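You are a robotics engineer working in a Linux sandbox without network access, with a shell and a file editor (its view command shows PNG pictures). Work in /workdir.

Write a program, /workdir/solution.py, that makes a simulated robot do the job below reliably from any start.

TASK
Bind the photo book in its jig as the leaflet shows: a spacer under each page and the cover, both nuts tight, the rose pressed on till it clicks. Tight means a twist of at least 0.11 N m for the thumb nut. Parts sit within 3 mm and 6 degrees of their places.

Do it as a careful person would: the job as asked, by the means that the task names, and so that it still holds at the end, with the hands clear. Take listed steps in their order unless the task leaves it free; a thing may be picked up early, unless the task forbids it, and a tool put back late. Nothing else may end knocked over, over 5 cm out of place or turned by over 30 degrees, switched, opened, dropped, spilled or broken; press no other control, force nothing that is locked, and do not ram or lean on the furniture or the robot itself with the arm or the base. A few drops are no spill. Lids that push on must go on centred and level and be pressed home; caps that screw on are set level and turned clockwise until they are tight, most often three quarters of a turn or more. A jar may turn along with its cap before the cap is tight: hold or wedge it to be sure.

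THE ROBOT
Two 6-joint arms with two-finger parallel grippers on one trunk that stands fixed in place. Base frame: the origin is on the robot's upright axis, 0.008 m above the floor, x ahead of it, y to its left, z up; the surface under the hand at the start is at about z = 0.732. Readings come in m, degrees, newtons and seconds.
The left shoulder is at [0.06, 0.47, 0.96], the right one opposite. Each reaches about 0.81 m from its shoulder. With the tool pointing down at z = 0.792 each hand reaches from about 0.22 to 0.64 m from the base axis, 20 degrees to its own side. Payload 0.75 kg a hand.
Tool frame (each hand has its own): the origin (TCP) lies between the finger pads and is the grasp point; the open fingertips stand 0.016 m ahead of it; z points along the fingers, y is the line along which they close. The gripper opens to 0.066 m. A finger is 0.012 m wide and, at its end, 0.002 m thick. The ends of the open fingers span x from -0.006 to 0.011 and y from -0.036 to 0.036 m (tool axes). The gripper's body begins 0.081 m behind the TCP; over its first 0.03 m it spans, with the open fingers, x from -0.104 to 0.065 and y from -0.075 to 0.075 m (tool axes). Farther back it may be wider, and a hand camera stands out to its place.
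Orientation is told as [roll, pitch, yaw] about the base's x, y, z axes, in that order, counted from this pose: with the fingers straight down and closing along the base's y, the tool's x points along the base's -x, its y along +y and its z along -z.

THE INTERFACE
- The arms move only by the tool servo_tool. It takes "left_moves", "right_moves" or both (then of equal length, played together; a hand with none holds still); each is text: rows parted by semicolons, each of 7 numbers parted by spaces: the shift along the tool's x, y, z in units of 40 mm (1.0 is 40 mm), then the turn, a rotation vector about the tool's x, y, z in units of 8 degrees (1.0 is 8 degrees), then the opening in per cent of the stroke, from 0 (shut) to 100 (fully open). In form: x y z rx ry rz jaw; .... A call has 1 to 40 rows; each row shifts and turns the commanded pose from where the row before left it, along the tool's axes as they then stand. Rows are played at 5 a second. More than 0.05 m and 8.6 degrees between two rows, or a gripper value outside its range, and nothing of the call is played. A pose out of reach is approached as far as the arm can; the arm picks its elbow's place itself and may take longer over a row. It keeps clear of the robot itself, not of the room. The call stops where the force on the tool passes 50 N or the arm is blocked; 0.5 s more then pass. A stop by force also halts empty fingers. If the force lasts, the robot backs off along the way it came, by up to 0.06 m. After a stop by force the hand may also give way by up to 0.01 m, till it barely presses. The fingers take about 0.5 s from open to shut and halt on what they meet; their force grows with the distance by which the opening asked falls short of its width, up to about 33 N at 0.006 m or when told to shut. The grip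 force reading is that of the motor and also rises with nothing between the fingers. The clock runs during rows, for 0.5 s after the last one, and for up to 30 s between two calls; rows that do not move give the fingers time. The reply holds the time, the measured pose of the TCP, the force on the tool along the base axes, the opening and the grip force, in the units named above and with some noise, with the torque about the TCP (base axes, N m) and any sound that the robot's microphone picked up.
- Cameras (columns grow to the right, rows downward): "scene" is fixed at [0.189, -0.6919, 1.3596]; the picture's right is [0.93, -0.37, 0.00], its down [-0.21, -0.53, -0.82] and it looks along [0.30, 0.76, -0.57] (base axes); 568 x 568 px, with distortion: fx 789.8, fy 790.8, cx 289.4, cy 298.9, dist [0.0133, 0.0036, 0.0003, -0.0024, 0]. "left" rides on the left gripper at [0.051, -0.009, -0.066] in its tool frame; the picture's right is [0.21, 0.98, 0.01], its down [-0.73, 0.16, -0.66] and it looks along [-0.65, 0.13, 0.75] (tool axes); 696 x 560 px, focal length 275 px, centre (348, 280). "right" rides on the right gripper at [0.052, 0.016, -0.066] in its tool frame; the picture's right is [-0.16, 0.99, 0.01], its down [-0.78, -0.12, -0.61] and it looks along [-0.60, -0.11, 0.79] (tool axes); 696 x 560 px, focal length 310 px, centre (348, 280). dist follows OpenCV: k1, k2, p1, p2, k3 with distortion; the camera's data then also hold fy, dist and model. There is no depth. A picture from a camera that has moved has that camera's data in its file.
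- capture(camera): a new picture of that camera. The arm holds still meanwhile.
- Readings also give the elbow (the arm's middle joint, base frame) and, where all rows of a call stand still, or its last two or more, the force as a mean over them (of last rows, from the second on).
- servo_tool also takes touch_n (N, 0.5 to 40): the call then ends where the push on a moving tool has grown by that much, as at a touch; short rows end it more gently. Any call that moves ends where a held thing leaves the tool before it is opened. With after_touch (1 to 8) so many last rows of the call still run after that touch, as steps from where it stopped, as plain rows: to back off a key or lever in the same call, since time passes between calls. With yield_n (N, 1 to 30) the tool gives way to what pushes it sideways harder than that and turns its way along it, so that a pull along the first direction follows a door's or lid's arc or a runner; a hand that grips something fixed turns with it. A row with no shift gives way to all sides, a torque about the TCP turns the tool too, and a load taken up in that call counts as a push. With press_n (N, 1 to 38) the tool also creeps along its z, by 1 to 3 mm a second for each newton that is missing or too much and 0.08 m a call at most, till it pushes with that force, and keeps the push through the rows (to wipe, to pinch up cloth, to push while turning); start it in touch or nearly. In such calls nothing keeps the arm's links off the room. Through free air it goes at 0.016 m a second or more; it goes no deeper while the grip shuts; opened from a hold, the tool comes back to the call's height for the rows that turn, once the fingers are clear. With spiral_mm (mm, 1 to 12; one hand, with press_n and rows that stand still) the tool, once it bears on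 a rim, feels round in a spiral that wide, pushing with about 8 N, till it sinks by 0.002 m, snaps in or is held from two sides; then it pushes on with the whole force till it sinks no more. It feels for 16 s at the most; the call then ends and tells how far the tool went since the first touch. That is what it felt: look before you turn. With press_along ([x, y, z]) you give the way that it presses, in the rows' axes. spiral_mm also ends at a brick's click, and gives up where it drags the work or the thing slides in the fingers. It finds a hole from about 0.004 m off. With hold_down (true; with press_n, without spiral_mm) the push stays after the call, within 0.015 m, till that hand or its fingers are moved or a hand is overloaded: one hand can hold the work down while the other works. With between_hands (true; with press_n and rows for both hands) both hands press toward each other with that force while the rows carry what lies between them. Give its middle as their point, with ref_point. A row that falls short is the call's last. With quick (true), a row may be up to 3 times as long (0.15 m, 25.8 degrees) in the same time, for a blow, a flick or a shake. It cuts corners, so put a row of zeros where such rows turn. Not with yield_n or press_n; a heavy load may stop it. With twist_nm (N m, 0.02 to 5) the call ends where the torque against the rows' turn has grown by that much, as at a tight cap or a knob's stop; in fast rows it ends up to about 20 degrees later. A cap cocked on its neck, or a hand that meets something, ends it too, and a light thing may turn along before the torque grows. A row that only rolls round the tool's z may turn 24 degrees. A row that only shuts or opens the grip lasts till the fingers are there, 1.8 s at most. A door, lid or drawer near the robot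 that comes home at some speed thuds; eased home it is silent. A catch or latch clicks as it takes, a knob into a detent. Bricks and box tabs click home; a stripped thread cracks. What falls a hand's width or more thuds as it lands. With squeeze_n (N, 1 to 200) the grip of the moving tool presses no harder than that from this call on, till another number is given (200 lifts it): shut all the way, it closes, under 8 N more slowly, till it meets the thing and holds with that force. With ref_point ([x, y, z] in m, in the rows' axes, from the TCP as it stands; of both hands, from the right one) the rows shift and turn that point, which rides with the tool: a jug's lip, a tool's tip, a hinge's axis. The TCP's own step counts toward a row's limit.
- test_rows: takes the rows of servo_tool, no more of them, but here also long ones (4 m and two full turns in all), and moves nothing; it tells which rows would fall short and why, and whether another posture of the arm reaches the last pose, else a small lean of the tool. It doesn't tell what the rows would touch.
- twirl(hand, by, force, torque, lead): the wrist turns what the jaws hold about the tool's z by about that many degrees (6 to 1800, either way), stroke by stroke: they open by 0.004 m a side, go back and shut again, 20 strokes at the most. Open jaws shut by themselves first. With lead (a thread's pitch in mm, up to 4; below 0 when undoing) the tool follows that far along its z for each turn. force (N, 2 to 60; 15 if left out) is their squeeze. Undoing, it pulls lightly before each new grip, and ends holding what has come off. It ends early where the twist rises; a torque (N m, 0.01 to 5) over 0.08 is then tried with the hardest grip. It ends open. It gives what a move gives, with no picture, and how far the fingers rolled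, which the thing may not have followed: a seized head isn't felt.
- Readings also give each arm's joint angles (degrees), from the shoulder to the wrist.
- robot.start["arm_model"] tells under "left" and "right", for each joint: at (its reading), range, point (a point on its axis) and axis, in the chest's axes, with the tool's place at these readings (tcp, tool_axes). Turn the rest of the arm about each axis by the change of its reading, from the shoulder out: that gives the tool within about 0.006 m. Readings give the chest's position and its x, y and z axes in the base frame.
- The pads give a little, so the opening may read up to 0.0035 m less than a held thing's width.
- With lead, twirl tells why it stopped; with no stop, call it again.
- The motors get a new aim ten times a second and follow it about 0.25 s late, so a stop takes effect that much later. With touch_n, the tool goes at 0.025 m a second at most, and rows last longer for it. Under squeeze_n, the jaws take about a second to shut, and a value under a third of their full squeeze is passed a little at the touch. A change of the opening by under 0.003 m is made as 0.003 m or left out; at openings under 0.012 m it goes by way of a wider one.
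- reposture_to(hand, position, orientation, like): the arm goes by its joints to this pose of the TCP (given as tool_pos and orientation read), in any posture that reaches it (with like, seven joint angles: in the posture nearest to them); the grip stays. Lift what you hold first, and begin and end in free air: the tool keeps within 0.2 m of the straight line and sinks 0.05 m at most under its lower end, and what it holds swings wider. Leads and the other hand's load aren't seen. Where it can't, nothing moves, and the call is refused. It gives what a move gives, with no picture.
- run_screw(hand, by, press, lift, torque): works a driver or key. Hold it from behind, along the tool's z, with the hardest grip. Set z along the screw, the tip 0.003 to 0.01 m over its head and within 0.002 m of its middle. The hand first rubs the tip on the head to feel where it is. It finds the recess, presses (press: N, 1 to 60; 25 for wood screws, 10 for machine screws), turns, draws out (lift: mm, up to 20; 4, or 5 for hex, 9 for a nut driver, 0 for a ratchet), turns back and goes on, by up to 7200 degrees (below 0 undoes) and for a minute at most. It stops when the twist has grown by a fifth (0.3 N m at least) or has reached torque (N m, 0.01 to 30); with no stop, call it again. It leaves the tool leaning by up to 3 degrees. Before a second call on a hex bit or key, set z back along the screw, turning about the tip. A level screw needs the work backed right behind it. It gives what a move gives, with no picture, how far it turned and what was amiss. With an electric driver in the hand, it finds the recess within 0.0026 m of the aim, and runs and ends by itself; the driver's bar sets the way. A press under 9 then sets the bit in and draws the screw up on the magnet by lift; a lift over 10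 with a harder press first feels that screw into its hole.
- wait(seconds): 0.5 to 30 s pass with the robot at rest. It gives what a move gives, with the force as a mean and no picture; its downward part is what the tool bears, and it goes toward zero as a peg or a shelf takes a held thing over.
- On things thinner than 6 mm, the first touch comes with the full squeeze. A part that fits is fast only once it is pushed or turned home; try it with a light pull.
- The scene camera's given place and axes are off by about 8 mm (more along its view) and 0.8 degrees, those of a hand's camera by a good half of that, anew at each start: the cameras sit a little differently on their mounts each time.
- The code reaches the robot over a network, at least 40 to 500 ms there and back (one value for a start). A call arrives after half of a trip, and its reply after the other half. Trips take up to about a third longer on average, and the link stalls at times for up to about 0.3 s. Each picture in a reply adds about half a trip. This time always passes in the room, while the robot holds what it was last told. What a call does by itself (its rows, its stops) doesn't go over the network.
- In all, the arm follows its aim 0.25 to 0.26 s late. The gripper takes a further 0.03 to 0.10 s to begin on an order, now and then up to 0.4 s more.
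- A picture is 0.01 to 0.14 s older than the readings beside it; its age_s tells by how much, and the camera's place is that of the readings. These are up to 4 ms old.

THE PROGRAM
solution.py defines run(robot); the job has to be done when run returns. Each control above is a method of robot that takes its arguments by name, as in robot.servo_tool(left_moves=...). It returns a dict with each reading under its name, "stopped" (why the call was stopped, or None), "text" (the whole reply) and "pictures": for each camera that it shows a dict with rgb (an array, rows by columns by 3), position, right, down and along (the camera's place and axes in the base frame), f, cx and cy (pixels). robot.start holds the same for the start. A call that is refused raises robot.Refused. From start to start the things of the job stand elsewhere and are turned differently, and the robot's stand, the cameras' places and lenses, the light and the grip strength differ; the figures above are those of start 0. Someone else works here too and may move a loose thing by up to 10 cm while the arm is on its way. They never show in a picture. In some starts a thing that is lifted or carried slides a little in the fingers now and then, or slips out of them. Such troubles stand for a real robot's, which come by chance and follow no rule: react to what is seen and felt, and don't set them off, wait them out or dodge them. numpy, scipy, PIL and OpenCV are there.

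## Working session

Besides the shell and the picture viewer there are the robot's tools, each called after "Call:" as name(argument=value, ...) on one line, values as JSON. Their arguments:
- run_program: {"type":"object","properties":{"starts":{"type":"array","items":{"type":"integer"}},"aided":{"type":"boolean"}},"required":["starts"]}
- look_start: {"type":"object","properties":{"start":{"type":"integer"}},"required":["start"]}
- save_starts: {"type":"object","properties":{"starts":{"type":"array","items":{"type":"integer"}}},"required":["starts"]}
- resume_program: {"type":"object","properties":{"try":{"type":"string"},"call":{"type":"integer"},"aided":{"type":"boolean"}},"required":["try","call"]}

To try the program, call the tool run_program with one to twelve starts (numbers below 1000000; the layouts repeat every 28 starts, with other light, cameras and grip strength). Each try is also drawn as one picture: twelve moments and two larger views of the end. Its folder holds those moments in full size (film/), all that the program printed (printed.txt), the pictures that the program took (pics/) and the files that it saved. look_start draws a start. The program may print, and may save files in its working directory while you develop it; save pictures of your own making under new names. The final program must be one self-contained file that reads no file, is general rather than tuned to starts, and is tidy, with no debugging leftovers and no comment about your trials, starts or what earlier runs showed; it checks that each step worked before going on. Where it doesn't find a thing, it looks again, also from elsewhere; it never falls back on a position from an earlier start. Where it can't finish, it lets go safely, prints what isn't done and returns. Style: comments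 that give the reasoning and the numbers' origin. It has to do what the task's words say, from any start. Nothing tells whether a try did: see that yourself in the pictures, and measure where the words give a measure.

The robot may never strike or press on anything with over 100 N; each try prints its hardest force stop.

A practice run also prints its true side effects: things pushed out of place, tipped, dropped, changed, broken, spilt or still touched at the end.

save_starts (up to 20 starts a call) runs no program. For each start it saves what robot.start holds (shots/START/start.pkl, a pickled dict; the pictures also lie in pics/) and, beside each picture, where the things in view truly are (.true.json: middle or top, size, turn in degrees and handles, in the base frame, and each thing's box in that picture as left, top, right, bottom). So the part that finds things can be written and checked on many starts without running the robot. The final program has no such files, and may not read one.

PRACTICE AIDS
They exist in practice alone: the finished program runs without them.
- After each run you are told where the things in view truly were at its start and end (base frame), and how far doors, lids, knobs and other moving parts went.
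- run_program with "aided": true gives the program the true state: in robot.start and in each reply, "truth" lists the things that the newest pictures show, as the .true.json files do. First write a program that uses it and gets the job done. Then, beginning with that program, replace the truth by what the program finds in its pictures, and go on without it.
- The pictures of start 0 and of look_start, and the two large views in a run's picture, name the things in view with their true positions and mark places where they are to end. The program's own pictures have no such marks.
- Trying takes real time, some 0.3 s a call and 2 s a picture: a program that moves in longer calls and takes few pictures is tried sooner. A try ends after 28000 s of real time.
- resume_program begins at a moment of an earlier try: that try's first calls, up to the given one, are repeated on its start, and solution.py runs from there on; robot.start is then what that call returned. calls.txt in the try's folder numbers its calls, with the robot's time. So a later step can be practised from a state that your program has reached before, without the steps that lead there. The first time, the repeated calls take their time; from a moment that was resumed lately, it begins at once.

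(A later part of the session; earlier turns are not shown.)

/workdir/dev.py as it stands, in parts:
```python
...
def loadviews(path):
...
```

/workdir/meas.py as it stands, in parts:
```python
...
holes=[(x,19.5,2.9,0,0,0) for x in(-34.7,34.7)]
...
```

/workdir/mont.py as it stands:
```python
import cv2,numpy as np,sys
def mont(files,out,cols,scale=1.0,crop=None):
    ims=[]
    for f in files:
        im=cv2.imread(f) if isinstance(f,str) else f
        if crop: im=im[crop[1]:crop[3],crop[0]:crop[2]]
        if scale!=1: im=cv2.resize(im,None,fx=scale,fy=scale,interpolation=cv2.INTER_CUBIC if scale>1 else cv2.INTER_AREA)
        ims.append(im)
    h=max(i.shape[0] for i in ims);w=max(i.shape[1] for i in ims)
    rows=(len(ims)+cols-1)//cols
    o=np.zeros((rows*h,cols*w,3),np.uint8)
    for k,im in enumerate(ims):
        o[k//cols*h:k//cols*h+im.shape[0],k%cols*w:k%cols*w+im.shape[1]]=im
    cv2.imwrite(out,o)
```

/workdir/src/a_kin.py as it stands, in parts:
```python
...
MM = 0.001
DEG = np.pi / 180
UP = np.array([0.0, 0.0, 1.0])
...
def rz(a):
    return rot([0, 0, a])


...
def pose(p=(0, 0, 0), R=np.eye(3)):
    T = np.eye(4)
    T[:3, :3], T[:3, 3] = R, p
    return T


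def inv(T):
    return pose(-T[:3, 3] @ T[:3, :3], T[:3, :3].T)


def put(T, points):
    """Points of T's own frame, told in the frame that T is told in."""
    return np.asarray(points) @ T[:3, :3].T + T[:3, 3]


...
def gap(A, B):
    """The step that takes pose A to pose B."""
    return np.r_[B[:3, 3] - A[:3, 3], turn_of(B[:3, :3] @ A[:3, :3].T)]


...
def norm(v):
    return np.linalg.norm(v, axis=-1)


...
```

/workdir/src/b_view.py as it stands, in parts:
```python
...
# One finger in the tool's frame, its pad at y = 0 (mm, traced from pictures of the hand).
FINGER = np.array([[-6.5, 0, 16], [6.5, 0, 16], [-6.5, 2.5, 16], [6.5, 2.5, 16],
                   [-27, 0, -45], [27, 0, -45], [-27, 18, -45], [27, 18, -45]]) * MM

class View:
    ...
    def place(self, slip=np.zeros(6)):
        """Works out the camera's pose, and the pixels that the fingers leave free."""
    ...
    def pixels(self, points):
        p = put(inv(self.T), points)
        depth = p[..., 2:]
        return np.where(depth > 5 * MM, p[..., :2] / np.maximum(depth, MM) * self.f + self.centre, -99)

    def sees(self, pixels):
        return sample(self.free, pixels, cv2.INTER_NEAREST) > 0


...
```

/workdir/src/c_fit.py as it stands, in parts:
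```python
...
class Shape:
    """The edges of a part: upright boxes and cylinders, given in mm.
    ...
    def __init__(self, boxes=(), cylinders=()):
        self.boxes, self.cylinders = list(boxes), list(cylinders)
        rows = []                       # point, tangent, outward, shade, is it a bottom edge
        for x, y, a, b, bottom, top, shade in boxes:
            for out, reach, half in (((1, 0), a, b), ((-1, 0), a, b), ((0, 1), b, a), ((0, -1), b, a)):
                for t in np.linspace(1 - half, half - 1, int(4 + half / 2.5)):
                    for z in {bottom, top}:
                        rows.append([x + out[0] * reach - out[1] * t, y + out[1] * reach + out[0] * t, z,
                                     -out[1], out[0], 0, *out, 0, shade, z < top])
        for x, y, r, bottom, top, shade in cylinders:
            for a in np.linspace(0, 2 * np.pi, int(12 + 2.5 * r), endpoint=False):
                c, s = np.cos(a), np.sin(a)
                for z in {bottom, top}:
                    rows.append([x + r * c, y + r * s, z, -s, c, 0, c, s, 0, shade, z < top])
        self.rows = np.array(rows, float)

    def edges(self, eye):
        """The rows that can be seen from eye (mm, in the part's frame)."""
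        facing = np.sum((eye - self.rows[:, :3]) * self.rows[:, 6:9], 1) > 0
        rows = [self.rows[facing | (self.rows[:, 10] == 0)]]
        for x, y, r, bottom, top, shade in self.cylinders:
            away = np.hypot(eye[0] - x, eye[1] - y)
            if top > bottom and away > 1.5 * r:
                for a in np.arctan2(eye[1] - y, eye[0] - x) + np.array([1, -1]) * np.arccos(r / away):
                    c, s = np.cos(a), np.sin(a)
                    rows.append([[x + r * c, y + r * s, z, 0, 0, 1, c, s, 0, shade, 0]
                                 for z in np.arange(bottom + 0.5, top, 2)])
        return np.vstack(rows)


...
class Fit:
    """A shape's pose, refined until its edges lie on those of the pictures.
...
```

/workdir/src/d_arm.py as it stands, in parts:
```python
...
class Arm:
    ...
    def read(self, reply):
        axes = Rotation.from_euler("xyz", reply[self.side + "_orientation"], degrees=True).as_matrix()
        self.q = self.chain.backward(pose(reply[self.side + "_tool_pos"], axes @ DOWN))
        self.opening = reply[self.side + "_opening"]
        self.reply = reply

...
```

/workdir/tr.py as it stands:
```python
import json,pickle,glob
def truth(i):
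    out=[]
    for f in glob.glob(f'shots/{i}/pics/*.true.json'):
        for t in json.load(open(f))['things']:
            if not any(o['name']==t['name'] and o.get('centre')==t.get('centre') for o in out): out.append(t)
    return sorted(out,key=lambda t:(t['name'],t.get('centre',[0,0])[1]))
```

View /workdir/v/a.png

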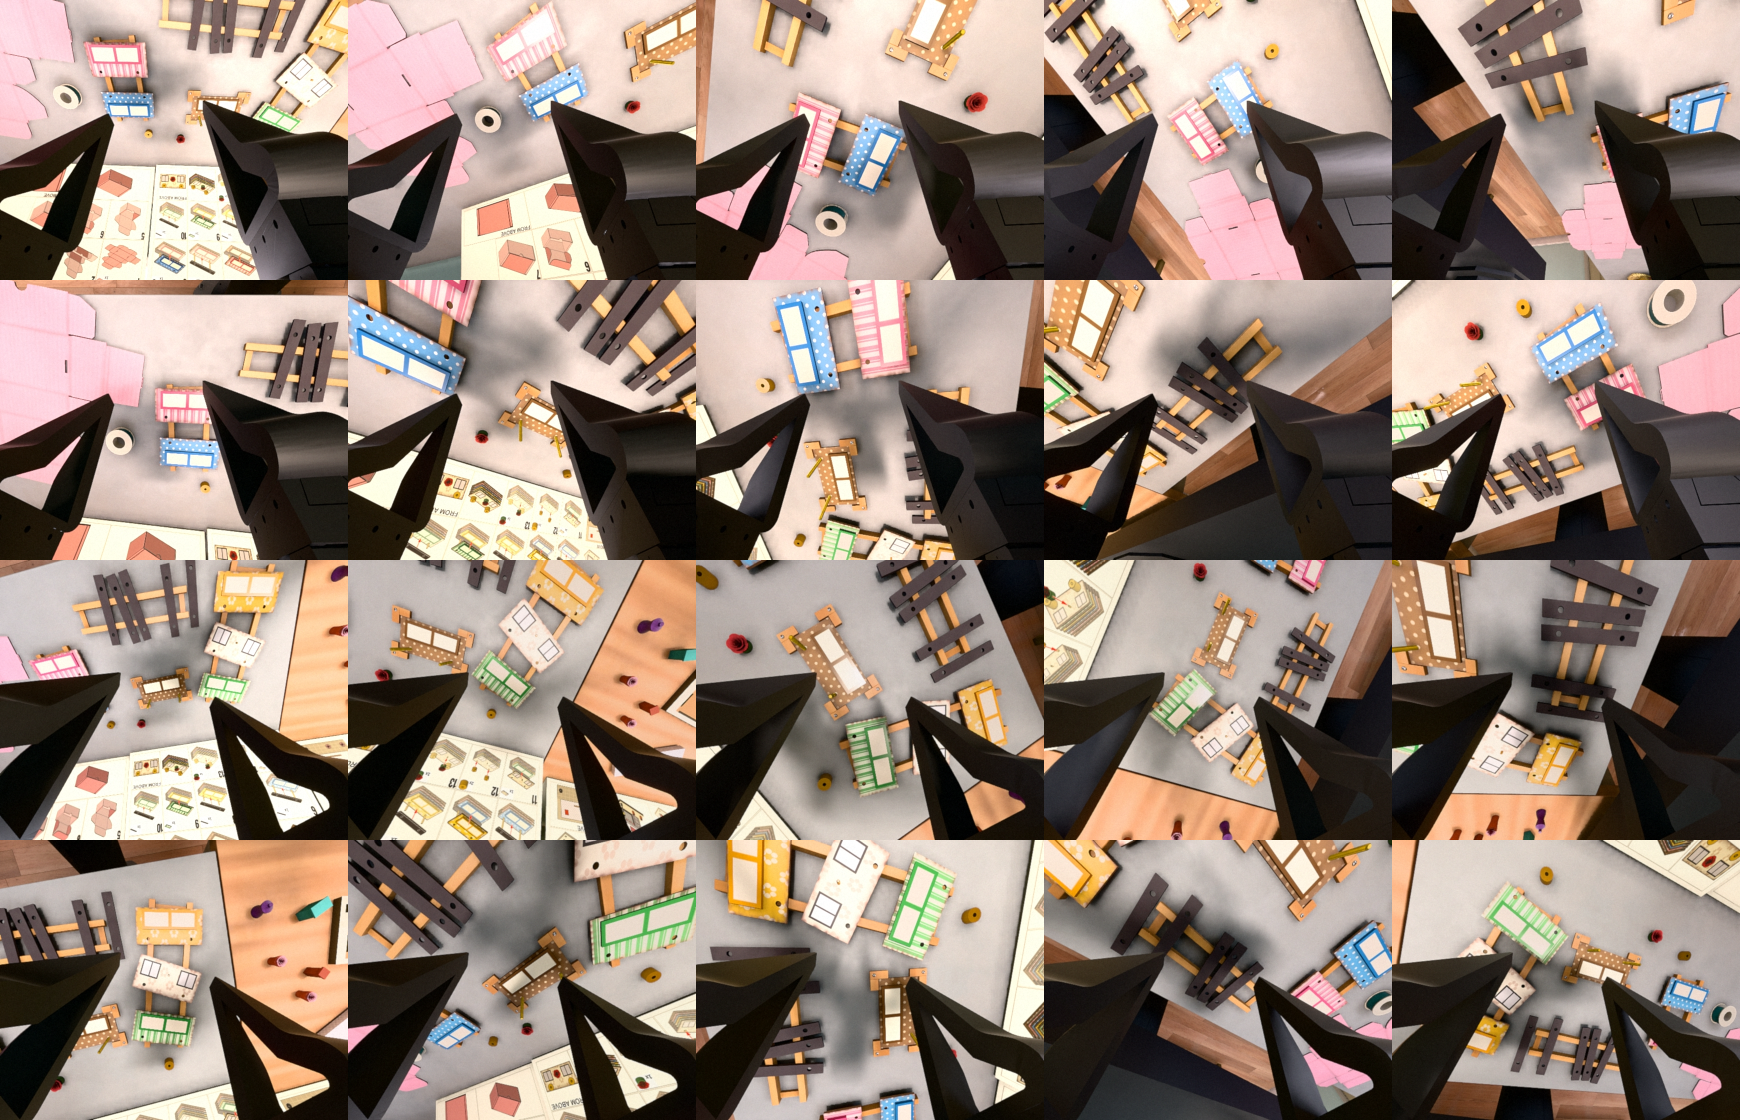

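```bash
cd /workdir && cat meas.py | head -60; cat > src/f_parts.py <<'E'


# ------------------------------------------------------------------------------- parts

# The kit's nominal sizes in mm, measured from close pictures; its true scale is fitted.
# A flat part's frame lies in its top face, x along its length, y toward its holes.
HOLE_X, HOLE_Y, POST_TOP = 36, 20, 44.2
PEG_Y = -8.05
SIDES = (1, -1)
BOARD = (0, 0, 55, 29, -3, 0, 0)
PHOTO_FRAME = [(0, -10, 45, 15, 0, 4, 0)] + [(21.7 * s, -10, 19.05, 10.9, 4.05, 4.05, 1) for s in SIDES]
HOLES = [(HOLE_X * s, HOLE_Y, 2.9, 0, 0, 0) for s in SIDES]
POSTS = [(HOLE_X * s, HOLE_Y, r, low, top, 0) for s in SIDES for r, low, top in ((2.5, 0, 41), (1.5, POST_TOP, POST_TOP))]
SHAPES = {
    "page": Shape([BOARD] + PHOTO_FRAME, HOLES),
    "back": Shape([BOARD] + PHOTO_FRAME, POSTS),
    "cover": Shape([BOARD] + [(33.1 * s, -9.35, 15.4, 13.8, 0, 0, -1) for s in SIDES]
                   + [(x * s, -9.4, 6.35, 11.8, 0, 0, 1) for s in SIDES for x in (25.95, 40.2)], HOLES),
    "spacer": Shape([(0, 0, 55, 8, -4, 0, 0)], [(HOLE_X * s, 0, 3, 0, 0, 0) for s in SIDES]),
    "nut": Shape([], [(0, 0, 9.5, -12, 0, 0), (0, 0, 2.55, 0, 0, 0)]),
    "rose": Shape([], [(0, 0, 8.85, -16, -8.5, 0), (0, 0, 11, -2, -2, 0)]),
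}
E
cat > t.py <<'E'
from dev import *
from tr import truth
K={'book page':'page','book cover':'cover','spacer strip':'spacer','thumb nut':'nut','book back board':'back'}
for i in (1,2,5,8):
    ch,V=loadviews(f'runs/012_start{i}/cal.pkl');print(i)
    for t in truth(i):
        k=K.get(t['name'])
        if not k: continue
        best=None
        for fl in (0,180):
            T=pose(np.array(t['centre'])+UP*{'page':-.5,'cover':-1,'spacer':2,'nut':6,'back':-20}[k]*MM,rz((t['yaw']+fl)*DEG))
            f=Fit(V,SHAPES[k],T,.97,[.005]*3+[.1]*3+[.05])
            if best is None or f.quality>best[0].quality: best=f,T,fl
        f,T,fl=best;print('  %-7s'%k,gap(T,f.T)/([MM]*3+[DEG]*3),'s %.3f q %.2f'%(f.scale,f.quality),fl,t['size'],t['tilt'])
E
python t.py
```

```text
from dev import *
from scipy.optimize import least_squares
ch,V,O=pickle.load(open('cal5.pkl','rb'));V=V[:31]+V[36:52]
def near(T,d=.19): return [v for v in V if norm(v.T[:3,3]-T[:3,3])<d and v.sees(v.pixels(T[None,:3,3]))[0]]
def prim(T,p,name,d=.19,top=True):
    p=np.array(p,float);box=len(p)==7
    for reach in (2,1.5,1,.7,.5,.5):
        sh=Shape([p]) if box else Shape([],[p]);F=[(v,find_edges(v,sh,T,1,reach*MM)) for v in near(T,d)];F=[f for f in F if f[1] is not None]
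        def res(x):
            o=[]
            for v,(P,n,t,_,c) in F:
                Q=P/MM;Q[:,:2]=(Q[:,:2]-p[:2])*(1+(x[2:4]/p[2:4] if box else x[2]/p[2]))+p[:2]+x[:2];Q[:,2]+=np.where(abs(Q[:,2]-p[-2])<1e-6,x[4],x[5])
                o.append((np.sum(v.pixels(put(T,Q*MM))*n,1)-t)*c)
            return np.r_[np.concatenate(o),x*.1]
        s=least_squares(res,np.zeros(6),loss='cauchy',f_scale=.4);x=s.x;flatp=p[-2]==p[-3]
        p[:3]+=x[:3];p[-2]+=x[4];p[-3]+=x[4] if flatp else x[5]
        if box:p[3]+=x[3]
    print(name,p[:-1]/SC,len(F),np.median(abs(s.fun)).round(2))
SC=.967;sp=[.01]*3+[.1]*3+[.03]
def fit(sh,T,name):
    f=Fit(near(T),sh,T,SC,sp);print(name,f.T[:3,3]/MM,turn_of(levelled(f.T)[:3,:3].T@f.T[:3,:3])/DEG,round(f.scale,4),round(f.quality,2));return f.T
holes=[(x,19.5,2.9,0,0,0) for x in(-34.7,34.7)]
if __name__=='__main__':
  for nm,T in (('green',pose([.4392,-.1988,.7465],rz(85.4*DEG))),('yellow',pose([.403,.158,.745],rz(-105*DEG))),('blue',pose([.311,.157,.745],rz(93*DEG))),('jig',pose([.4792,-.038,.736],rz(-86.5*DEG)))):
    T=fit(Shape([(0,0,53,28,0,0,0)],holes if nm!='jig' else []),T,nm)
    prim(T,(0,0,51.2,27.1,-3,0,0),' board');prim(T,(0,-9,42,14,3.6,3.6,0),' frame')
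    for s in(-1,1): prim(T,(s*20.2,-9,17.8,10.1,3.6,3.6,1),' window')
    if nm!='jig':
        for s in(-1,1): prim(T,(s*33.5,18.8,2.8,0,0,0),' hole')
  for s in(-1,1): prim(T,(s*33.5,18.8,2.2,1,38,0),' post',.17);prim(T,(s*33.5,18.8,1.2,40,40,0),' tip',.17)
  for s in(-1,1):
    for u in (-1,1): prim(T,(s*57,u*26,4.9,11.5,2.5,2.5,0),' brk');prim(T,(s*57,u*32.5,2.2,3,3,0),' screw')
  J=T;vs=sorted(near(T),key=lambda v:v.T[2,3])[:2];ims=[flat(v,T@pose([s*.0335,.0188,0])@pose(R=rz(np.arctan2(*put(inv(T@pose([s*.0335,.0188,0])),v.T[:3,3])[[1,0]])+np.pi/2)@rx(-np.pi/2)),(-10,-46),(10,4),.1*MM,grid=5) for v in vs for s in (1,-1)]
  T=fit(Shape([(0,0,53,28,0,0,0)],holes),pose([.511,.163,.7432],rz(-8.3*DEG)@rx(6*DEG)),'cover');prim(T,(0,0,51.2,27.1,-3,0,0),' board')
  for s in(-1,1): prim(T,(s*30.8,-9,14.3,12.8,0,0,-1),' frame');prim(T,(s*24.2,-9,5.9,11,0,0,1),' pane');prim(T,(s*37.4,-9,5.9,11,0,0,1),' pane');prim(T,(s*33.5,18.8,2.8,0,0,0),' hole')
  prim(T,(0,-7.7,1.7,0,4,0),' peg')
  ims+=[flat(v,T,(-10,-32),(10,18),.1*MM,grid=5) for v in (V[42],V[44])]
  T=fit(Shape([(0,0,53,7.65,-4,0,-1)],[(x,0,2.9,0,0,0) for x in(-34.7,34.7)]),pose([.3152,-.1125,.747],rz(15.4*DEG)),'spacer');prim(T,(0,0,51.2,7.4,-4,0,-1),' strip')
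  for s in(-1,1): prim(T,(s*33.5,0,2.8,0,0,0),' hole')
  T=fit(Shape([],[(0,0,9.2,-11.5,0,0),(0,0,2.4,0,0,-1)]),pose([.5955,-.057,.744]),'nut');prim(T,(0,0,8.9,-11,0,0),' nut');prim(T,(0,0,2.3,0,0,-1),' hole')
  T=pose([.5735,-.012,.7327])
  v=V[24];ims.append(flat(v,T@pose(R=rz(np.arctan2(*put(inv(T),v.T[:3,3])[[1,0]])+np.pi/2)@rx(-np.pi/2)),(-15,-35),(15,15),.1*MM,grid=5,gamma=.6))
  cv2.imwrite('v/a.png',np.hstack([i[:500] for i in ims]))
1
  cover   [-0.33 -0.9  -0.68  2.27  1.3  -0.66] s 0.917 q 0.18 180 [0.108, 0.057, 0.008] 0
  page    [ 0.79 -0.98 -1.77  0.27  0.06 -0.59] s 0.990 q 0.67 0 [0.108, 0.057, 0.007] 0
  page    [ 0.43 -1.45 -1.42  0.03 -0.96 -0.97] s 0.983 q 0.60 0 [0.108, 0.057, 0.007] 0
  page    [ 1.9  -0.42 -1.67 -0.59 -0.06 -0.29] s 0.979 q 0.41 0 [0.108, 0.057, 0.007] 0
  page    [ 1.16 -0.62  0.56 -1.91 -0.2   1.43] s 0.979 q 0.25 0 [0.108, 0.057, 0.007] 0
  spacer  [ 2.54  0.52  0.27 10.7   0.1  -0.7 ] s 0.977 q 0.36 0 [0.108, 0.016, 0.004] 0
  spacer  [ 2.15  0.71 -0.44 -4.13 -1.15 -0.1 ] s 0.978 q 0.48 0 [0.108, 0.016, 0.004] 0
  spacer  [ 2.25  0.41 -0.82  1.48  0.09 -0.01] s 0.980 q 0.37 180 [0.108, 0.016, 0.004] 0
  spacer  [ 0.05 -0.37 -2.08  7.19  0.65  0.14] s 0.996 q 0.30 180 [0.108, 0.016, 0.004] 0
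  spacer  [-0.02  0.29 -2.33  4.77  0.22 -0.46] s 0.989 q 0.26 180 [0.108, 0.016, 0.004] 0
  nut     [-1.02 -1.05  0.39 -2.11 -2.07  0.  ] s 0.909 q 0.29 180 [0.019, 0.019, 0.012] 0
  nut     [ 1.49 -0.6  -1.49 -2.08 -0.   -0.  ] s 0.902 q 0.27 0 [0.019, 0.019, 0.012] 0
2
  cover   [ 0.51  0.79  1.21 -0.11  0.18 -0.2 ] s 0.970 q 0.97 0 [0.107, 0.056, 0.008] 0
  page    [ 0.76  0.64  0.8  -0.11  0.18  0.15] s 0.972 q 0.92 0 [0.107, 0.056, 0.007] 0
  page    [ 0.75  1.56  0.5  -0.18  0.16 -0.09] s 0.971 q 0.94 0 [0.107, 0.056, 0.007] 0
  page    [-1.3   1.    0.89  0.1   0.05  0.36] s 0.971 q 0.93 0 [0.107, 0.056, 0.007] 0
  page    [-1.88  1.03  0.87 -0.02  0.25  0.53] s 0.972 q 0.91 0 [0.107, 0.056, 0.007] 0
  spacer  [0.38 1.43 0.34 0.84 8.81 0.08] s 0.966 q 0.81 180 [0.107, 0.016, 0.004] 10
  spacer  [-0.02  0.83  0.38  0.    0.13 -0.05] s 0.966 q 0.97 180 [0.107, 0.016, 0.004] 0
  spacer  [-0.13  0.96  0.3  -0.08  0.11 -0.16] s 0.967 q 0.97 180 [0.107, 0.016, 0.004] 0
  spacer  [-1.06  0.46  0.4   0.12  0.11  0.25] s 0.969 q 0.96 0 [0.107, 0.016, 0.004] 0
  spacer  [-1.15  1.33  0.3  -0.41  0.06  0.61] s 0.969 q 0.96 180 [0.107, 0.016, 0.004] 0
  nut     [ 0.44  1.91 -0.    0.31  0.   -0.  ] s 0.955 q 0.94 0 [0.018, 0.018, 0.012] 0
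  nut     [ 0.06  2.23  0.15 -0.67 -0.48  0.  ] s 0.960 q 0.99 0 [0.018, 0.018, 0.012] 0
5
  cover   [-3.7  -1.72  4.21  0.1   0.31 -0.15] s 0.943 q 0.95 0 [0.104, 0.055, 0.008] 0
  page    [-1.99  0.37  2.5  -0.05 -0.44 -0.11] s 0.944 q 0.61 0 [0.104, 0.055, 0.007] 0
  page    [-1.92  0.42  1.79  0.28 -3.9  -0.01] s 0.941 q 0.53 0 [0.104, 0.055, 0.007] 0
  page    [-2.72 -0.26  0.16 -0.2   0.   -0.05] s 0.962 q 0.67 0 [0.104, 0.055, 0.007] 0
  page    [-0.66 -1.07  3.09 -0.05  0.24  0.35] s 0.946 q 0.59 0 [0.104, 0.055, 0.007] 0
  spacer  [-0.83  1.8   2.88  0.24 -0.19 -0.14] s 0.939 q 0.65 180 [0.104, 0.015, 0.004] 0
  spacer  [ 0.33  0.63  2.9   0.34 -0.21  0.12] s 0.943 q 0.66 0 [0.104, 0.015, 0.004] 0
  spacer  [-0.02 -0.91  2.9   0.17 -0.29  0.14] s 0.939 q 0.65 180 [0.104, 0.015, 0.004] 0
  spacer  [-0.27 -0.53  2.09  9.5   0.8  -0.16] s 0.949 q 0.57 180 [0.104, 0.015, 0.004] 0
  spacer  [-0.48  0.91  1.77 10.39  4.24 -0.36] s 0.961 q 0.59 180 [0.104, 0.015, 0.004] 0
  nut     [-0.55  0.93  1.49  0.87 -2.2   0.01] s 0.964 q 0.34 0 [0.018, 0.018, 0.011] 0
  nut     [-0.32 -0.02 -1.11  0.88  3.99 -0.08] s 0.952 q 0.37 180 [0.018, 0.018, 0.011] 0
8
  cover   [ 2.71 -2.73 -3.03  0.25  0.11 -0.03] s 0.936 q 0.94 0 [0.103, 0.054, 0.008] 0
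  page    [ 0.22 -2.17 -2.57 -0.25  0.03  0.1 ] s 0.935 q 0.85 0 [0.103, 0.054, 0.007] 0
  page    [ 0.64 -3.04 -3.38  0.11 -0.14 -0.04] s 0.939 q 0.81 0 [0.103, 0.054, 0.007] 0
  page    [ 0.48 -0.71  0.11  2.03  2.28  1.37] s 0.967 q 0.55 0 [0.103, 0.054, 0.007] 0
  page    [ 1.23  0.39 -1.19 -1.51  2.04  0.15] s 0.982 q 0.49 0 [0.103, 0.054, 0.007] 0
  spacer  [ 1.04 -2.34 -2.66  1.    0.83 -0.45] s 0.936 q 0.92 180 [0.103, 0.015, 0.004] 0
  spacer  [ 1.13 -2.41 -2.72  0.48  0.75 -0.51] s 0.936 q 0.94 180 [0.103, 0.015, 0.004] 0
  spacer  [ 1.55 -1.77 -0.51 -0.05  0.67 -0.63] s 0.933 q 0.65 180 [0.103, 0.015, 0.004] 0
  spacer  [ 1.51 -1.78 -2.77 -1.99  0.07 -0.63] s 0.937 q 0.93 0 [0.103, 0.015, 0.004] 0
  spacer  [ 2.39 -1.39 -1.26 -5.91  1.15 -0.33] s 0.934 q 0.74 180 [0.103, 0.015, 0.004] 0
  nut     [ 0.79 -3.09 -4.65 -0.09 -0.68 -0.01] s 0.916 q 0.96 180 [0.018, 0.018, 0.011] 0
  nut     [ 2.5  -2.63 -4.97 -0.43  0.07 -0.03] s 0.913 q 0.98 0 [0.018, 0.018, 0.011] 0
```

```bash
cd /workdir && cat > t.py <<'E'
from dev import *
from tr import truth
K={'book page':'page','book cover':'cover','spacer strip':'spacer','thumb nut':'nut','book back board':'back'}
for i in (1,5,8):
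    ch,V=loadviews(f'runs/012_start{i}/cal.pkl');print(i)
    for t in truth(i):
        k=K.get(t['name'])
        if not k: continue
        o=''
        for vs in (V[:10],V[10:]):
          best=None
          for fl in (0,180):
            T=pose(np.array(t['centre'])+UP*{'page':-.5,'cover':-1,'spacer':2,'nut':6,'back':-20}[k]*MM,rz((t['yaw']+fl)*DEG))
            f=Fit(vs,SHAPES[k],T,[x for x in truth(i) if x['name']=='book page'][0]['size'][0]/.11,[.005]*3+[.1]*3+[.01],(6,4,2.5,1.5,1,.7))
            if best is None or f.quality>best[0].quality: best=f,T,fl
          f,T,fl=best;o+=' %s s %.3f q %.2f |'%(gap(T,f.T)/([MM]*3+[DEG]*3),f.scale,f.quality)
        print('  %-7s'%k,t['centre'][:2],o)
E
python t.py
```

```text
1
  cover   [0.399, 0.191]  [-2.   -3.89 -1.41  0.61  2.   -0.26] s 0.981 q 0.28 | [-2.64 -2.9  -1.8   0.08 -0.04 -0.31] s 0.985 q 0.44 |
  page    [0.415, -0.174]  [ 0.76 -0.93 -1.8   0.66 -0.15 -0.59] s 0.989 q 0.67 | [ 1.47 -5.04 -1.9  -0.12  0.48 -0.55] s 0.986 q 0.87 |
  page    [0.501, -0.154]  [ 0.47 -1.37 -1.51 -0.17 -1.17 -1.08] s 0.983 q 0.58 | [ 0.88 -2.94 -2.12 -0.06 -0.67 -0.96] s 0.985 q 0.68 |
  page    [0.488, 0.176]  [ 1.68 -1.2  -3.46 -3.67  0.14 -0.14] s 0.989 q 0.50 | [ 2.44 -0.99 -2.02 -5.23 -7.55 -0.86] s 0.977 q 0.42 |
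  page    [0.312, 0.203]  [ 0.43 -0.81 -1.06  0.85  1.6   0.15] s 0.985 q 0.30 | [ 0.27 -0.58 -2.75 -1.55  1.9   0.4 ] s 0.991 q 0.31 |
  spacer  [0.324, -0.044]  [ 2.22 -3.73  2.12 -5.1  -4.22 -0.54] s 0.981 q 0.45 | [  1.63  -4.83  -2.9  -10.47  -1.24  -0.23] s 0.993 q 0.71 |
  spacer  [0.324, -0.013]  [ 1.53  1.08 -1.98  1.48  0.06 -0.29] s 0.986 q 0.44 | [  3.02   1.44   1.82 -19.36  -4.58  -0.05] s 0.974 q 0.50 |
  spacer  [0.32, 0.008]  [ 1.68 -1.56 -1.6   4.17 -1.97 -2.19] s 0.997 q 0.38 | [ 2.71  0.45 -0.74 -6.03 -0.87 -0.29] s 0.974 q 0.41 |
  spacer  [0.318, 0.07]  [ 3.57 -6.52  3.64 38.46  0.36 -1.3 ] s 0.983 q 0.59 | [ 3.32 -2.26 -1.69 -4.48 -0.6   3.86] s 0.985 q 0.47 |
  spacer  [0.304, 0.11]  [ 1.48 -3.22  0.9   2.24 -0.41 -1.09] s 0.984 q 0.34 | [ 3.85 -4.31 -1.46 -7.34 -0.02 -0.45] s 0.986 q 0.85 |
  nut     [0.57, -0.108]  [ 0.81 -0.18 -1.32  1.12 -0.99 -0.29] s 0.980 q 0.27 | [  0.2   -3.64  -2.42 -12.19  -5.18  -0.77] s 0.979 q 0.35 |
  nut     [0.564, 0.179]  [-0.8   0.31  0.63 -1.77 -0.11  0.02] s 0.982 q 0.25 | [ 1.49 -0.31 -2.5  -3.73 -7.61 -0.9 ] s 0.978 q 0.28 |
5
  cover   [0.396, 0.255]  [-3.71 -2.61  4.82 -0.01  0.69 -0.15] s 0.942 q 0.92 | [-3.71 -1.7   4.2   0.11  0.15 -0.15] s 0.943 q 0.96 |
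  page    [0.379, -0.165]  [-2.01  0.38  2.74 -0.34  0.35 -0.11] s 0.944 q 0.61 | [-2.03  0.12  2.14  0.06 -0.56 -0.13] s 0.944 q 0.62 |
  page    [0.464, -0.161]  [-2.39  0.5   2.73  1.15 -3.1  -0.22] s 0.940 q 0.55 | [-2.74  0.29  2.8  -0.01 -0.53 -0.25] s 0.943 q 0.67 |
  page    [0.479, 0.212]  [-3.43 -3.31  2.08  0.63 -0.04  0.18] s 0.937 q 0.75 | [-4.27 -1.47  3.82  0.32 -0.5   0.19] s 0.946 q 0.93 |
  page    [0.317, 0.249]  [-1.24  3.79 -2.15  0.11 -1.05 -0.39] s 0.948 q 0.43 | [-0.58 -1.17  3.3   0.05  0.19  0.35] s 0.946 q 0.64 |
  spacer  [0.36, -0.055]  [-0.66  1.87  3.   -0.63 -0.72 -0.13] s 0.943 q 0.66 | [-1.28  1.23  2.3   0.44  0.29 -0.31] s 0.937 q 0.64 |
  spacer  [0.345, -0.031]  [-3.97 -0.65  2.51  1.82 -0.33 -0.07] s 0.921 q 0.84 | [-0.14  0.04  2.16  0.77  0.48 -0.17] s 0.942 q 0.65 |
  spacer  [0.338, 0.001]  [-0.77 -0.77  2.7   0.08  0.04  0.34] s 0.931 q 0.66 | [-0.06 -0.95  2.82  1.1  -0.26  0.07] s 0.942 q 0.66 |
  spacer  [0.336, 0.065]  [-0.67 -0.14  1.4  12.09  1.03 -0.27] s 0.947 q 0.53 | [-1.76 -0.45  2.62  0.92  0.54 -0.19] s 0.946 q 0.62 |
  spacer  [0.32, 0.131]  [-3.46  2.51 -1.87 -1.45  1.44  2.72] s 0.940 q 0.58 | [-4.59 -0.53  2.93 -0.74 -0.62 -0.41] s 0.940 q 0.95 |
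  nut     [0.273, -0.251]  [-1.49  1.64  1.27 -2.41 -3.17 -0.02] s 0.944 q 0.36 | [-0.45 -0.21  0.65  0.19  0.52 -0.  ] s 0.945 q 0.28 |
  nut     [0.578, -0.067]  [-6.05 -2.15  3.55  0.39 -1.14  7.85] s 0.936 q 0.97 | [  1.05  -0.85  -0.47 -14.96   7.79   0.1 ] s 0.945 q 0.31 |
8
  cover   [0.463, 0.193]  [ 2.65 -3.02 -2.85 -0.21 -0.38 -0.06] s 0.937 q 0.90 | [ 2.76 -2.69 -3.29 -0.21  0.49 -0.08] s 0.938 q 0.95 |
  page    [0.46, -0.232]  [ 0.23 -2.14 -2.59 -0.08 -0.01  0.18] s 0.935 q 0.82 | [ 0.19 -2.18 -2.56 -0.25  0.08 -0.  ] s 0.936 q 0.92 |
  page    [0.536, -0.206]  [ 0.89 -3.23 -3.8   0.27 -0.47  0.02] s 0.940 q 0.84 | [ 0.44 -2.76 -3.08 -0.18  0.15 -0.16] s 0.936 q 0.76 |
  page    [0.542, 0.183]  [ 3.76  0.64 -3.6  -0.21  0.16  0.23] s 0.939 q 0.70 | [ 3.1  -2.61 -4.43 -0.1   0.2   0.1 ] s 0.937 q 0.94 |
  page    [0.372, 0.19]  [ 1.77  2.38 -2.37 -0.09  0.87  0.38] s 0.939 q 0.68 | [ 2.54 -1.71 -3.17 -0.17  0.35  0.15] s 0.938 q 0.91 |
  spacer  [0.411, -0.093]  [ 1.02 -2.35 -2.73  1.34  0.93 -0.43] s 0.935 q 0.90 | [ 1.07 -2.19 -2.49  0.93  0.76 -0.41] s 0.936 q 0.95 |
  spacer  [0.404, -0.04]  [ 1.07 -2.36 -2.75 -1.86 -0.07 -0.45] s 0.936 q 0.92 | [ 1.17 -2.31 -2.58  1.31  1.01 -0.53] s 0.936 q 0.95 |
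  spacer  [0.386, 0.02]  [ 1.78 -3.5   1.02 30.66  5.28 -0.84] s 0.938 q 0.65 | [ 1.51 -2.62 -2.67  2.27  0.81 -0.64] s 0.937 q 0.95 |
  spacer  [0.391, 0.042]  [  1.    -1.78  -0.7  -15.36  -3.57  -1.42] s 0.929 q 0.68 | [ 1.55 -1.86 -2.76  1.73  0.89 -0.69] s 0.938 q 0.95 |
  spacer  [0.366, 0.087]  [  2.17  -1.26  -0.88 -14.93  -2.98   0.06] s 0.931 q 0.66 | [ 2.22 -1.59 -2.64 -0.04  0.38 -0.34] s 0.937 q 0.97 |
  nut     [0.593, -0.067]  [ 0.77 -2.67 -3.27 -7.34  7.77 -8.77] s 0.928 q 0.66 | [ 0.7  -2.81 -4.29 -0.34  0.01 -1.96] s 0.929 q 0.97 |
  nut     [0.561, 0.101]  [ 2.2  -0.32 -1.4  -6.41 -4.83 -0.01] s 0.934 q 0.38 | [ 2.51 -2.65 -4.93 -0.29 -0.09 -3.79] s 0.928 q 0.98 |
```

```bash
cd /workdir && rm -f v/*.png && cat >> dev.py <<'E'
def crops(V,p,half=.08,size=300,n=10,draw=None):
    o=[]
    p=np.array(p,float)
    for v in sorted([v for v in V if v.sees(v.pixels(p[None]))[0]],key=lambda v:norm(v.T[:3,3]-p))[:n]:
        c=v.pixels(p);r=half*v.f/put(inv(v.T),p)[2];s=size/2/r
        M=np.array([[s,0,size/2-s*c[0]],[0,s,size/2-s*c[1]]]);im=cv2.warpAffine(v.rgb[...,::-1],M,(size,size),flags=cv2.INTER_CUBIC)
        for P in (draw or []):
            for x in v.pixels(P)@M[:,:2].T+M[:,2]: cv2.circle(im,tuple((x*8).round().astype(int).tolist()),6,(0,255,0),-1,cv2.LINE_AA,3)
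        o.append(im)
    return o
E
cat > t.py <<'E'
from dev import *
from tr import truth
ims=[]
for i in (3,13,2):
    ch,V=loadviews(f'runs/012_start{i}/cal.pkl')
    t=max([t for t in truth(i) if t['name']=='spacer strip'],key=lambda t:t['tilt']);print(t)
    ims+=crops(V,t['centre'],.09,300,12 if i!=2 else 6)
mont(ims,'v/a.png',6)
E
python t.py
```

```text
{'name': 'spacer strip', 'centre': [0.271, -0.062, 0.74], 'size': [0.11, 0.016, 0.004], 'yaw': -9.0, 'tilt': 43, 'foot_top_z': [0.733, 0.747], 'box': [291, 390, 354, 432]}
{'name': 'spacer strip', 'centre': [0.253, -0.144, 0.747], 'size': [0.107, 0.015, 0.004], 'yaw': -1.0, 'tilt': 63, 'foot_top_z': [0.739, 0.754], 'box': [168, 402, 259, 437]}
{'name': 'spacer strip', 'centre': [0.373, -0.039, 0.76], 'size': [0.107, 0.016, 0.004], 'yaw': 8.0, 'tilt': 10, 'foot_top_z': [0.749, 0.772], 'box': [305, 295, 363, 302]}
```

View /workdir/v/a.png

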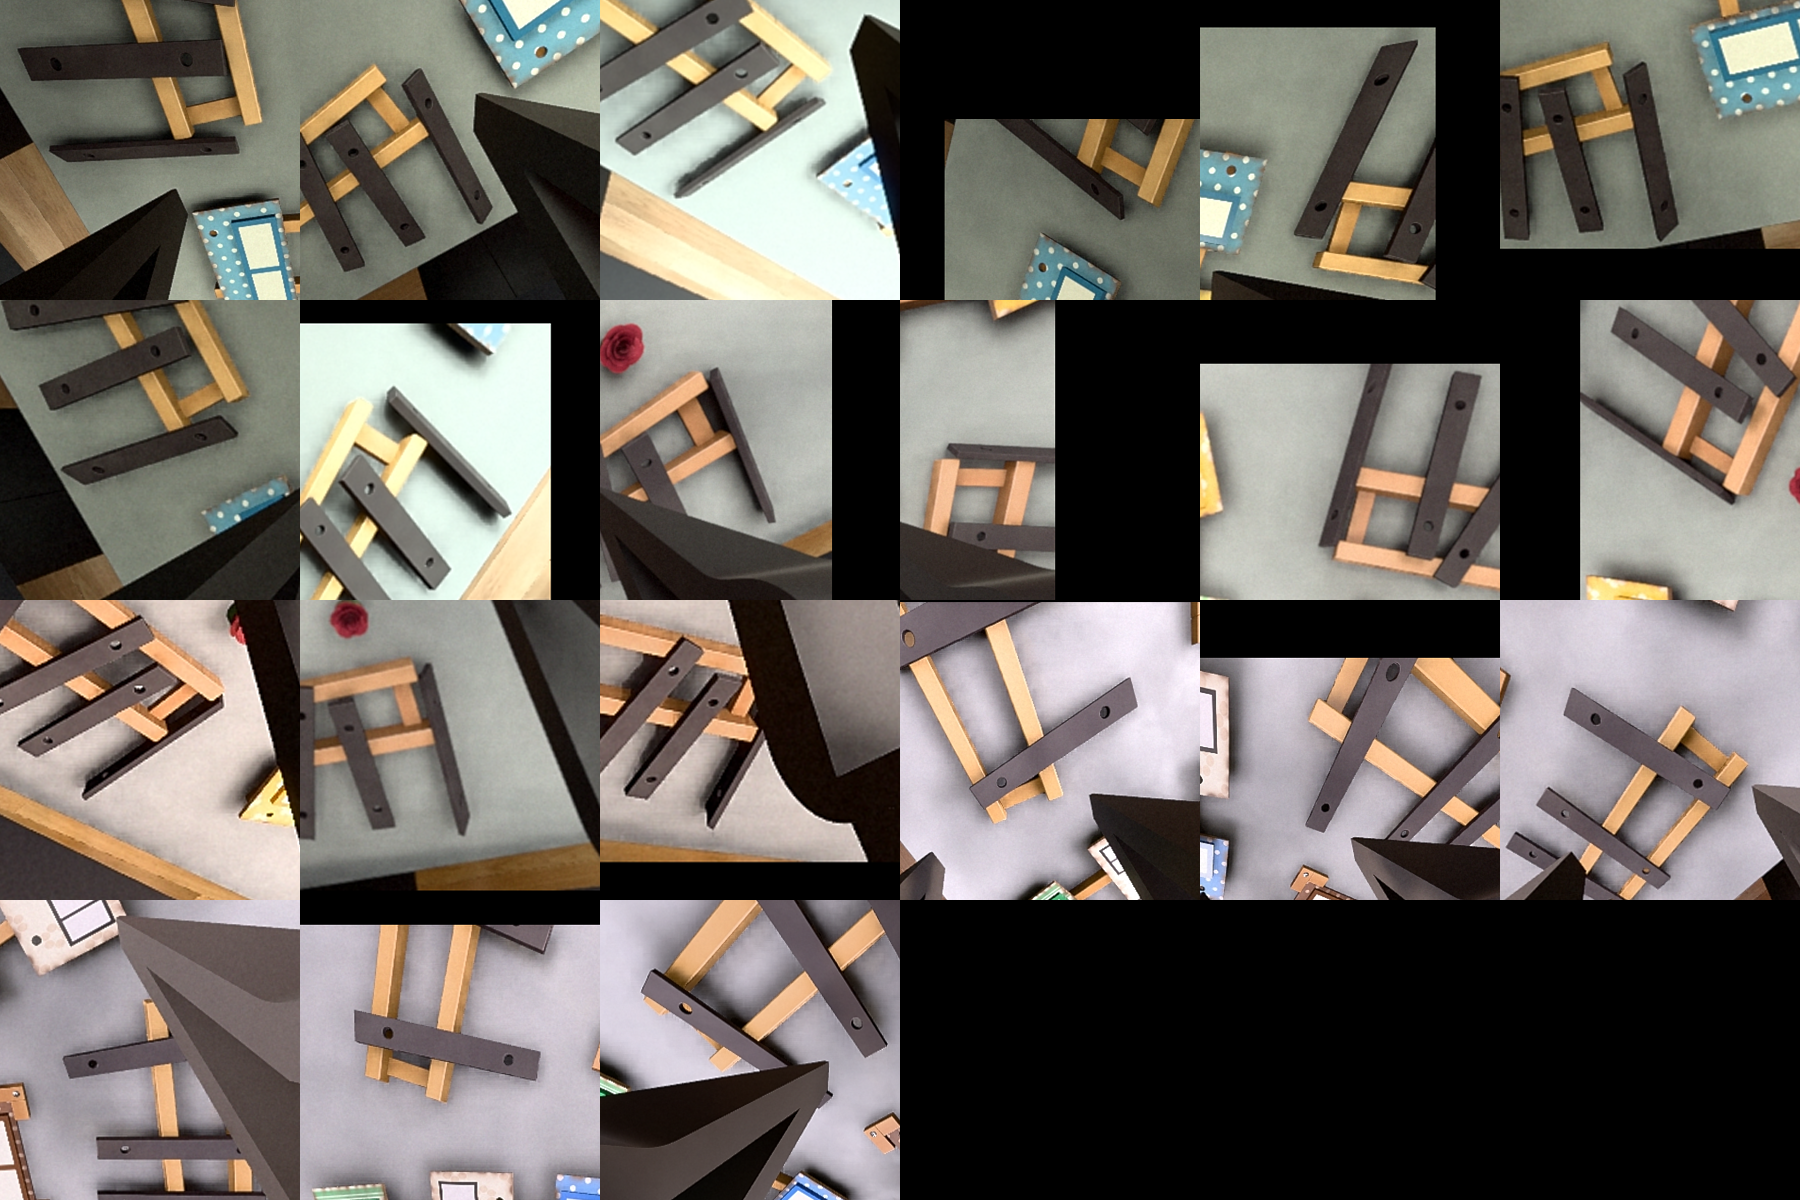

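Call:
save_starts(starts=[28,31,41,59,69])

```text
shots/28: start.pkl, pics/000_scene.true.json, pics/000_right.true.json, pics/000_left.true.json
shots/31: start.pkl, pics/000_scene.true.json, pics/000_right.true.json, pics/000_left.true.json
shots/41: start.pkl, pics/000_scene.true.json, pics/000_right.true.json, pics/000_left.true.json
shots/59: start.pkl, pics/000_scene.true.json, pics/000_right.true.json, pics/000_left.true.json
shots/69: start.pkl, pics/000_scene.true.json, pics/000_right.true.json, pics/000_left.true.json
```

```bash
cd /workdir && python -c "
from tr import *
for i in (0,28,3,31,59,13,41,69):
  print(i)
  for n in ('book cover','book page','spacer strip','thumb nut','rose button'):
    print('   ',n,[(*t['centre'],t['yaw'],t['tilt']) for t in truth(i) if t['name']==n],[t['size'][0] for t in truth(i) if t['name']==n][:1])
"
```

```text
0
    book cover [(0.508, 0.168, 0.742, -8.0, 6)] [0.102]
    book page [(0.51, -0.247, 0.745, 68.0, 0), (0.44, -0.195, 0.745, 86.0, 0), (0.31, 0.158, 0.744, 93.0, 0), (0.402, 0.159, 0.744, -105.0, 0)] [0.102]
    spacer strip [(0.316, -0.11, 0.744, 16.0, 0), (0.303, -0.063, 0.744, 1.0, 0), (0.306, -0.039, 0.744, 10.0, 0), (0.308, -0.004, 0.744, -2.0, 0), (0.301, 0.062, 0.733, 2.0, 0)] [0.102]
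    thumb nut [(0.621, -0.22, 0.737, -175.0, 0), (0.596, -0.052, 0.737, -133.0, 0)] [0.018]
    rose button [(0.574, -0.007, 0.739, -81.0, 0)] [0.022]
28
    book cover [(0.508, 0.168, 0.742, -8.0, 6)] [0.102]
    book page [(0.51, -0.247, 0.745, 68.0, 0), (0.44, -0.195, 0.745, 86.0, 0), (0.31, 0.158, 0.744, 93.0, 0), (0.402, 0.159, 0.744, -105.0, 0)] [0.102]
    spacer strip [(0.316, -0.11, 0.744, 16.0, 0), (0.303, -0.063, 0.744, 1.0, 0), (0.306, -0.039, 0.744, 10.0, 0), (0.308, -0.004, 0.744, -2.0, 0), (0.301, 0.062, 0.733, 2.0, 0)] [0.102]
    thumb nut [(0.621, -0.22, 0.737, -175.0, 0), (0.596, -0.052, 0.737, -133.0, 0)] [0.018]
    rose button [(0.574, -0.007, 0.739, -81.0, 0)] [0.022]
3
    book cover [(0.402, 0.234, 0.747, 75.0, 0)] [0.11]
    book page [(0.399, -0.171, 0.746, -87.0, 0), (0.312, -0.163, 0.746, 88.0, 0), (0.583, 0.2, 0.747, -105.0, 0), (0.499, 0.214, 0.747, -105.0, 0)] [0.11]
    spacer strip [(0.271, -0.062, 0.74, -9.0, 43), (0.279, -0.013, 0.743, -9.0, 8), (0.292, 0.022, 0.744, -18.0, 0), (0.301, 0.107, 0.744, -13.0, 0), (0.303, 0.149, 0.744, -5.0, 0)] [0.11]
    thumb nut [(0.494, -0.202, 0.739, -74.0, 0), (0.502, -0.097, 0.739, 133.0, 0)] [0.019]
    rose button [(0.424, 0.119, 0.741, 120.0, 0)] [0.024]
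31
    book cover [(0.402, 0.234, 0.747, 75.0, 0)] [0.11]
    book page [(0.399, -0.171, 0.746, -87.0, 0), (0.312, -0.163, 0.746, 88.0, 0), (0.583, 0.2, 0.747, -105.0, 0), (0.499, 0.214, 0.747, -105.0, 0)] [0.11]
    spacer strip [(0.271, -0.062, 0.74, -9.0, 43), (0.279, -0.013, 0.743, -9.0, 8), (0.292, 0.022, 0.744, -18.0, 0), (0.301, 0.107, 0.744, -13.0, 0), (0.303, 0.149, 0.744, -5.0, 0)] [0.11]
    thumb nut [(0.494, -0.202, 0.739, -74.0, 0), (0.502, -0.097, 0.739, 133.0, 0)] [0.019]
    rose button [(0.424, 0.119, 0.741, 120.0, 0)] [0.024]
59
    book cover [(0.402, 0.234, 0.747, 75.0, 0)] [0.11]
    book page [(0.399, -0.171, 0.746, -87.0, 0), (0.312, -0.163, 0.746, 88.0, 0), (0.583, 0.2, 0.747, -105.0, 0), (0.499, 0.214, 0.747, -105.0, 0)] [0.11]
    spacer strip [(0.271, -0.062, 0.74, -9.0, 43), (0.279, -0.013, 0.743, -9.0, 8), (0.292, 0.022, 0.744, -18.0, 0), (0.301, 0.107, 0.744, -13.0, 0), (0.303, 0.149, 0.744, -5.0, 0)] [0.11]
    thumb nut [(0.494, -0.202, 0.739, -74.0, 0), (0.502, -0.097, 0.739, 133.0, 0)] [0.019]
    rose button [(0.424, 0.119, 0.741, 120.0, 0)] [0.024]
13
    book cover [(0.389, 0.157, 0.753, 67.0, 0)] [0.107]
    book page [(0.296, -0.274, 0.753, 115.0, 0), (0.384, -0.248, 0.753, 95.0, 0), (0.3, 0.174, 0.752, 84.0, 0), (0.222, 0.186, 0.752, -99.0, 0)] [0.107]
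    spacer strip [(0.253, -0.144, 0.747, -1.0, 63), (0.252, -0.093, 0.75, 0.0, 10), (0.262, -0.057, 0.752, -16.0, 0), (0.265, -0.011, 0.752, 9.0, 0), (0.264, 0.041, 0.752, -10.0, 0)] [0.107]
    thumb nut [(0.524, -0.131, 0.745, 80.0, 0), (0.513, 0.003, 0.745, -11.0, 0)] [0.018]
    rose button [(0.348, -0.111, 0.747, -11.0, 0)] [0.023]
41
    book cover [(0.389, 0.157, 0.753, 67.0, 0)] [0.107]
    book page [(0.296, -0.274, 0.753, 115.0, 0), (0.384, -0.248, 0.753, 95.0, 0), (0.3, 0.174, 0.752, 84.0, 0), (0.222, 0.186, 0.752, -99.0, 0)] [0.107]
    spacer strip [(0.253, -0.144, 0.747, -1.0, 63), (0.252, -0.093, 0.75, 0.0, 10), (0.262, -0.057, 0.752, -16.0, 0), (0.265, -0.011, 0.752, 9.0, 0), (0.264, 0.041, 0.752, -10.0, 0)] [0.107]
    thumb nut [(0.524, -0.131, 0.745, 80.0, 0), (0.513, 0.003, 0.745, -11.0, 0)] [0.018]
    rose button [(0.348, -0.111, 0.747, -11.0, 0)] [0.023]
69
    book cover [(0.389, 0.157, 0.753, 67.0, 0)] [0.107]
    book page [(0.296, -0.274, 0.753, 115.0, 0), (0.384, -0.248, 0.753, 95.0, 0), (0.3, 0.174, 0.752, 84.0, 0), (0.222, 0.186, 0.752, -99.0, 0)] [0.107]
    spacer strip [(0.253, -0.144, 0.747, -1.0, 63), (0.252, -0.093, 0.75, 0.0, 10), (0.262, -0.057, 0.752, -16.0, 0), (0.265, -0.011, 0.752, 9.0, 0), (0.264, 0.041, 0.752, -10.0, 0)] [0.107]
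    thumb nut [(0.524, -0.131, 0.745, 80.0, 0), (0.513, 0.003, 0.745, -11.0, 0)] [0.018]
    rose button [(0.348, -0.111, 0.747, -11.0, 0)] [0.023]
```

```bash
cd /workdir && python - <<'E'
import re
s=open('src/c_fit.py').read()
s=s.replace('''        rows = [self.rows[facing | (self.rows[:, 10] == 0)]]
''','''        rows = self.rows.copy()
        rows[facing & (rows[:, 10] > 0), 9] = 0         # beyond this edge lies the part's own side
        rows = [rows[facing | (rows[:, 10] >= 0)]]
''')
s=s.replace("shade, z < top])","shade, 2 * z - bottom - top])").replace("# point, tangent, outward, shade, is it a bottom edge","# point, tangent, outward, shade, > 0 on top and < 0 at the bottom")
open('src/c_fit.py','w').write(s)
s=open('src/f_parts.py').read()
s=s.replace('(0, 0, 55, 8, -4, 0, 0)','(0, 0, 55, 8, -4, 0, -1)')
open('src/f_parts.py','w').write(s)
s=open('src/b_view.py').read()
s=s.replace('''FINGER = np.array([[-6.5, 0, 16], [6.5, 0, 16], [-6.5, 2.5, 16], [6.5, 2.5, 16],
                   [-27, 0, -45], [27, 0, -45], [-27, 18, -45], [27, 18, -45]]) * MM''','''FINGER = np.array([[-2, 0, 16.5], [7.8, 0, 16.5], [-2, 2.6, 16.5], [7.8, 2.6, 16.5],
                   [-25.5, 0, -45], [25, 0, -45], [-25.5, 27, -45], [25, 27, -45]]) * MM''')
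open('src/b_view.py','w').write(s)
E
cat > t.py <<'E'
from dev import *
ch,V,O=pickle.load(open('cal5.pkl','rb'))
ch2,V2=loadviews('runs/012_start2/cal.pkl');ch3,V3=loadviews('runs/012_start8/cal.pkl')
ims=[]
for v in [V[31],V[33],V[34],V[35],V2[2],V2[12],V3[2],V3[12]]:
    v.place();im=(255*(v.rgb[...,::-1]/255)**.6).astype(np.uint8);e=cv2.morphologyEx(v.free,cv2.MORPH_GRADIENT,np.ones((3,3)))>0;im[e]=(0,255,0);ims.append(im);print(v.opening)
mont(ims,'v/a.png',4,.65)
E
python t.py
```

```text
0.054
0.0161
0.0
0.066
0.066
0.066
0.0659
0.0659
```

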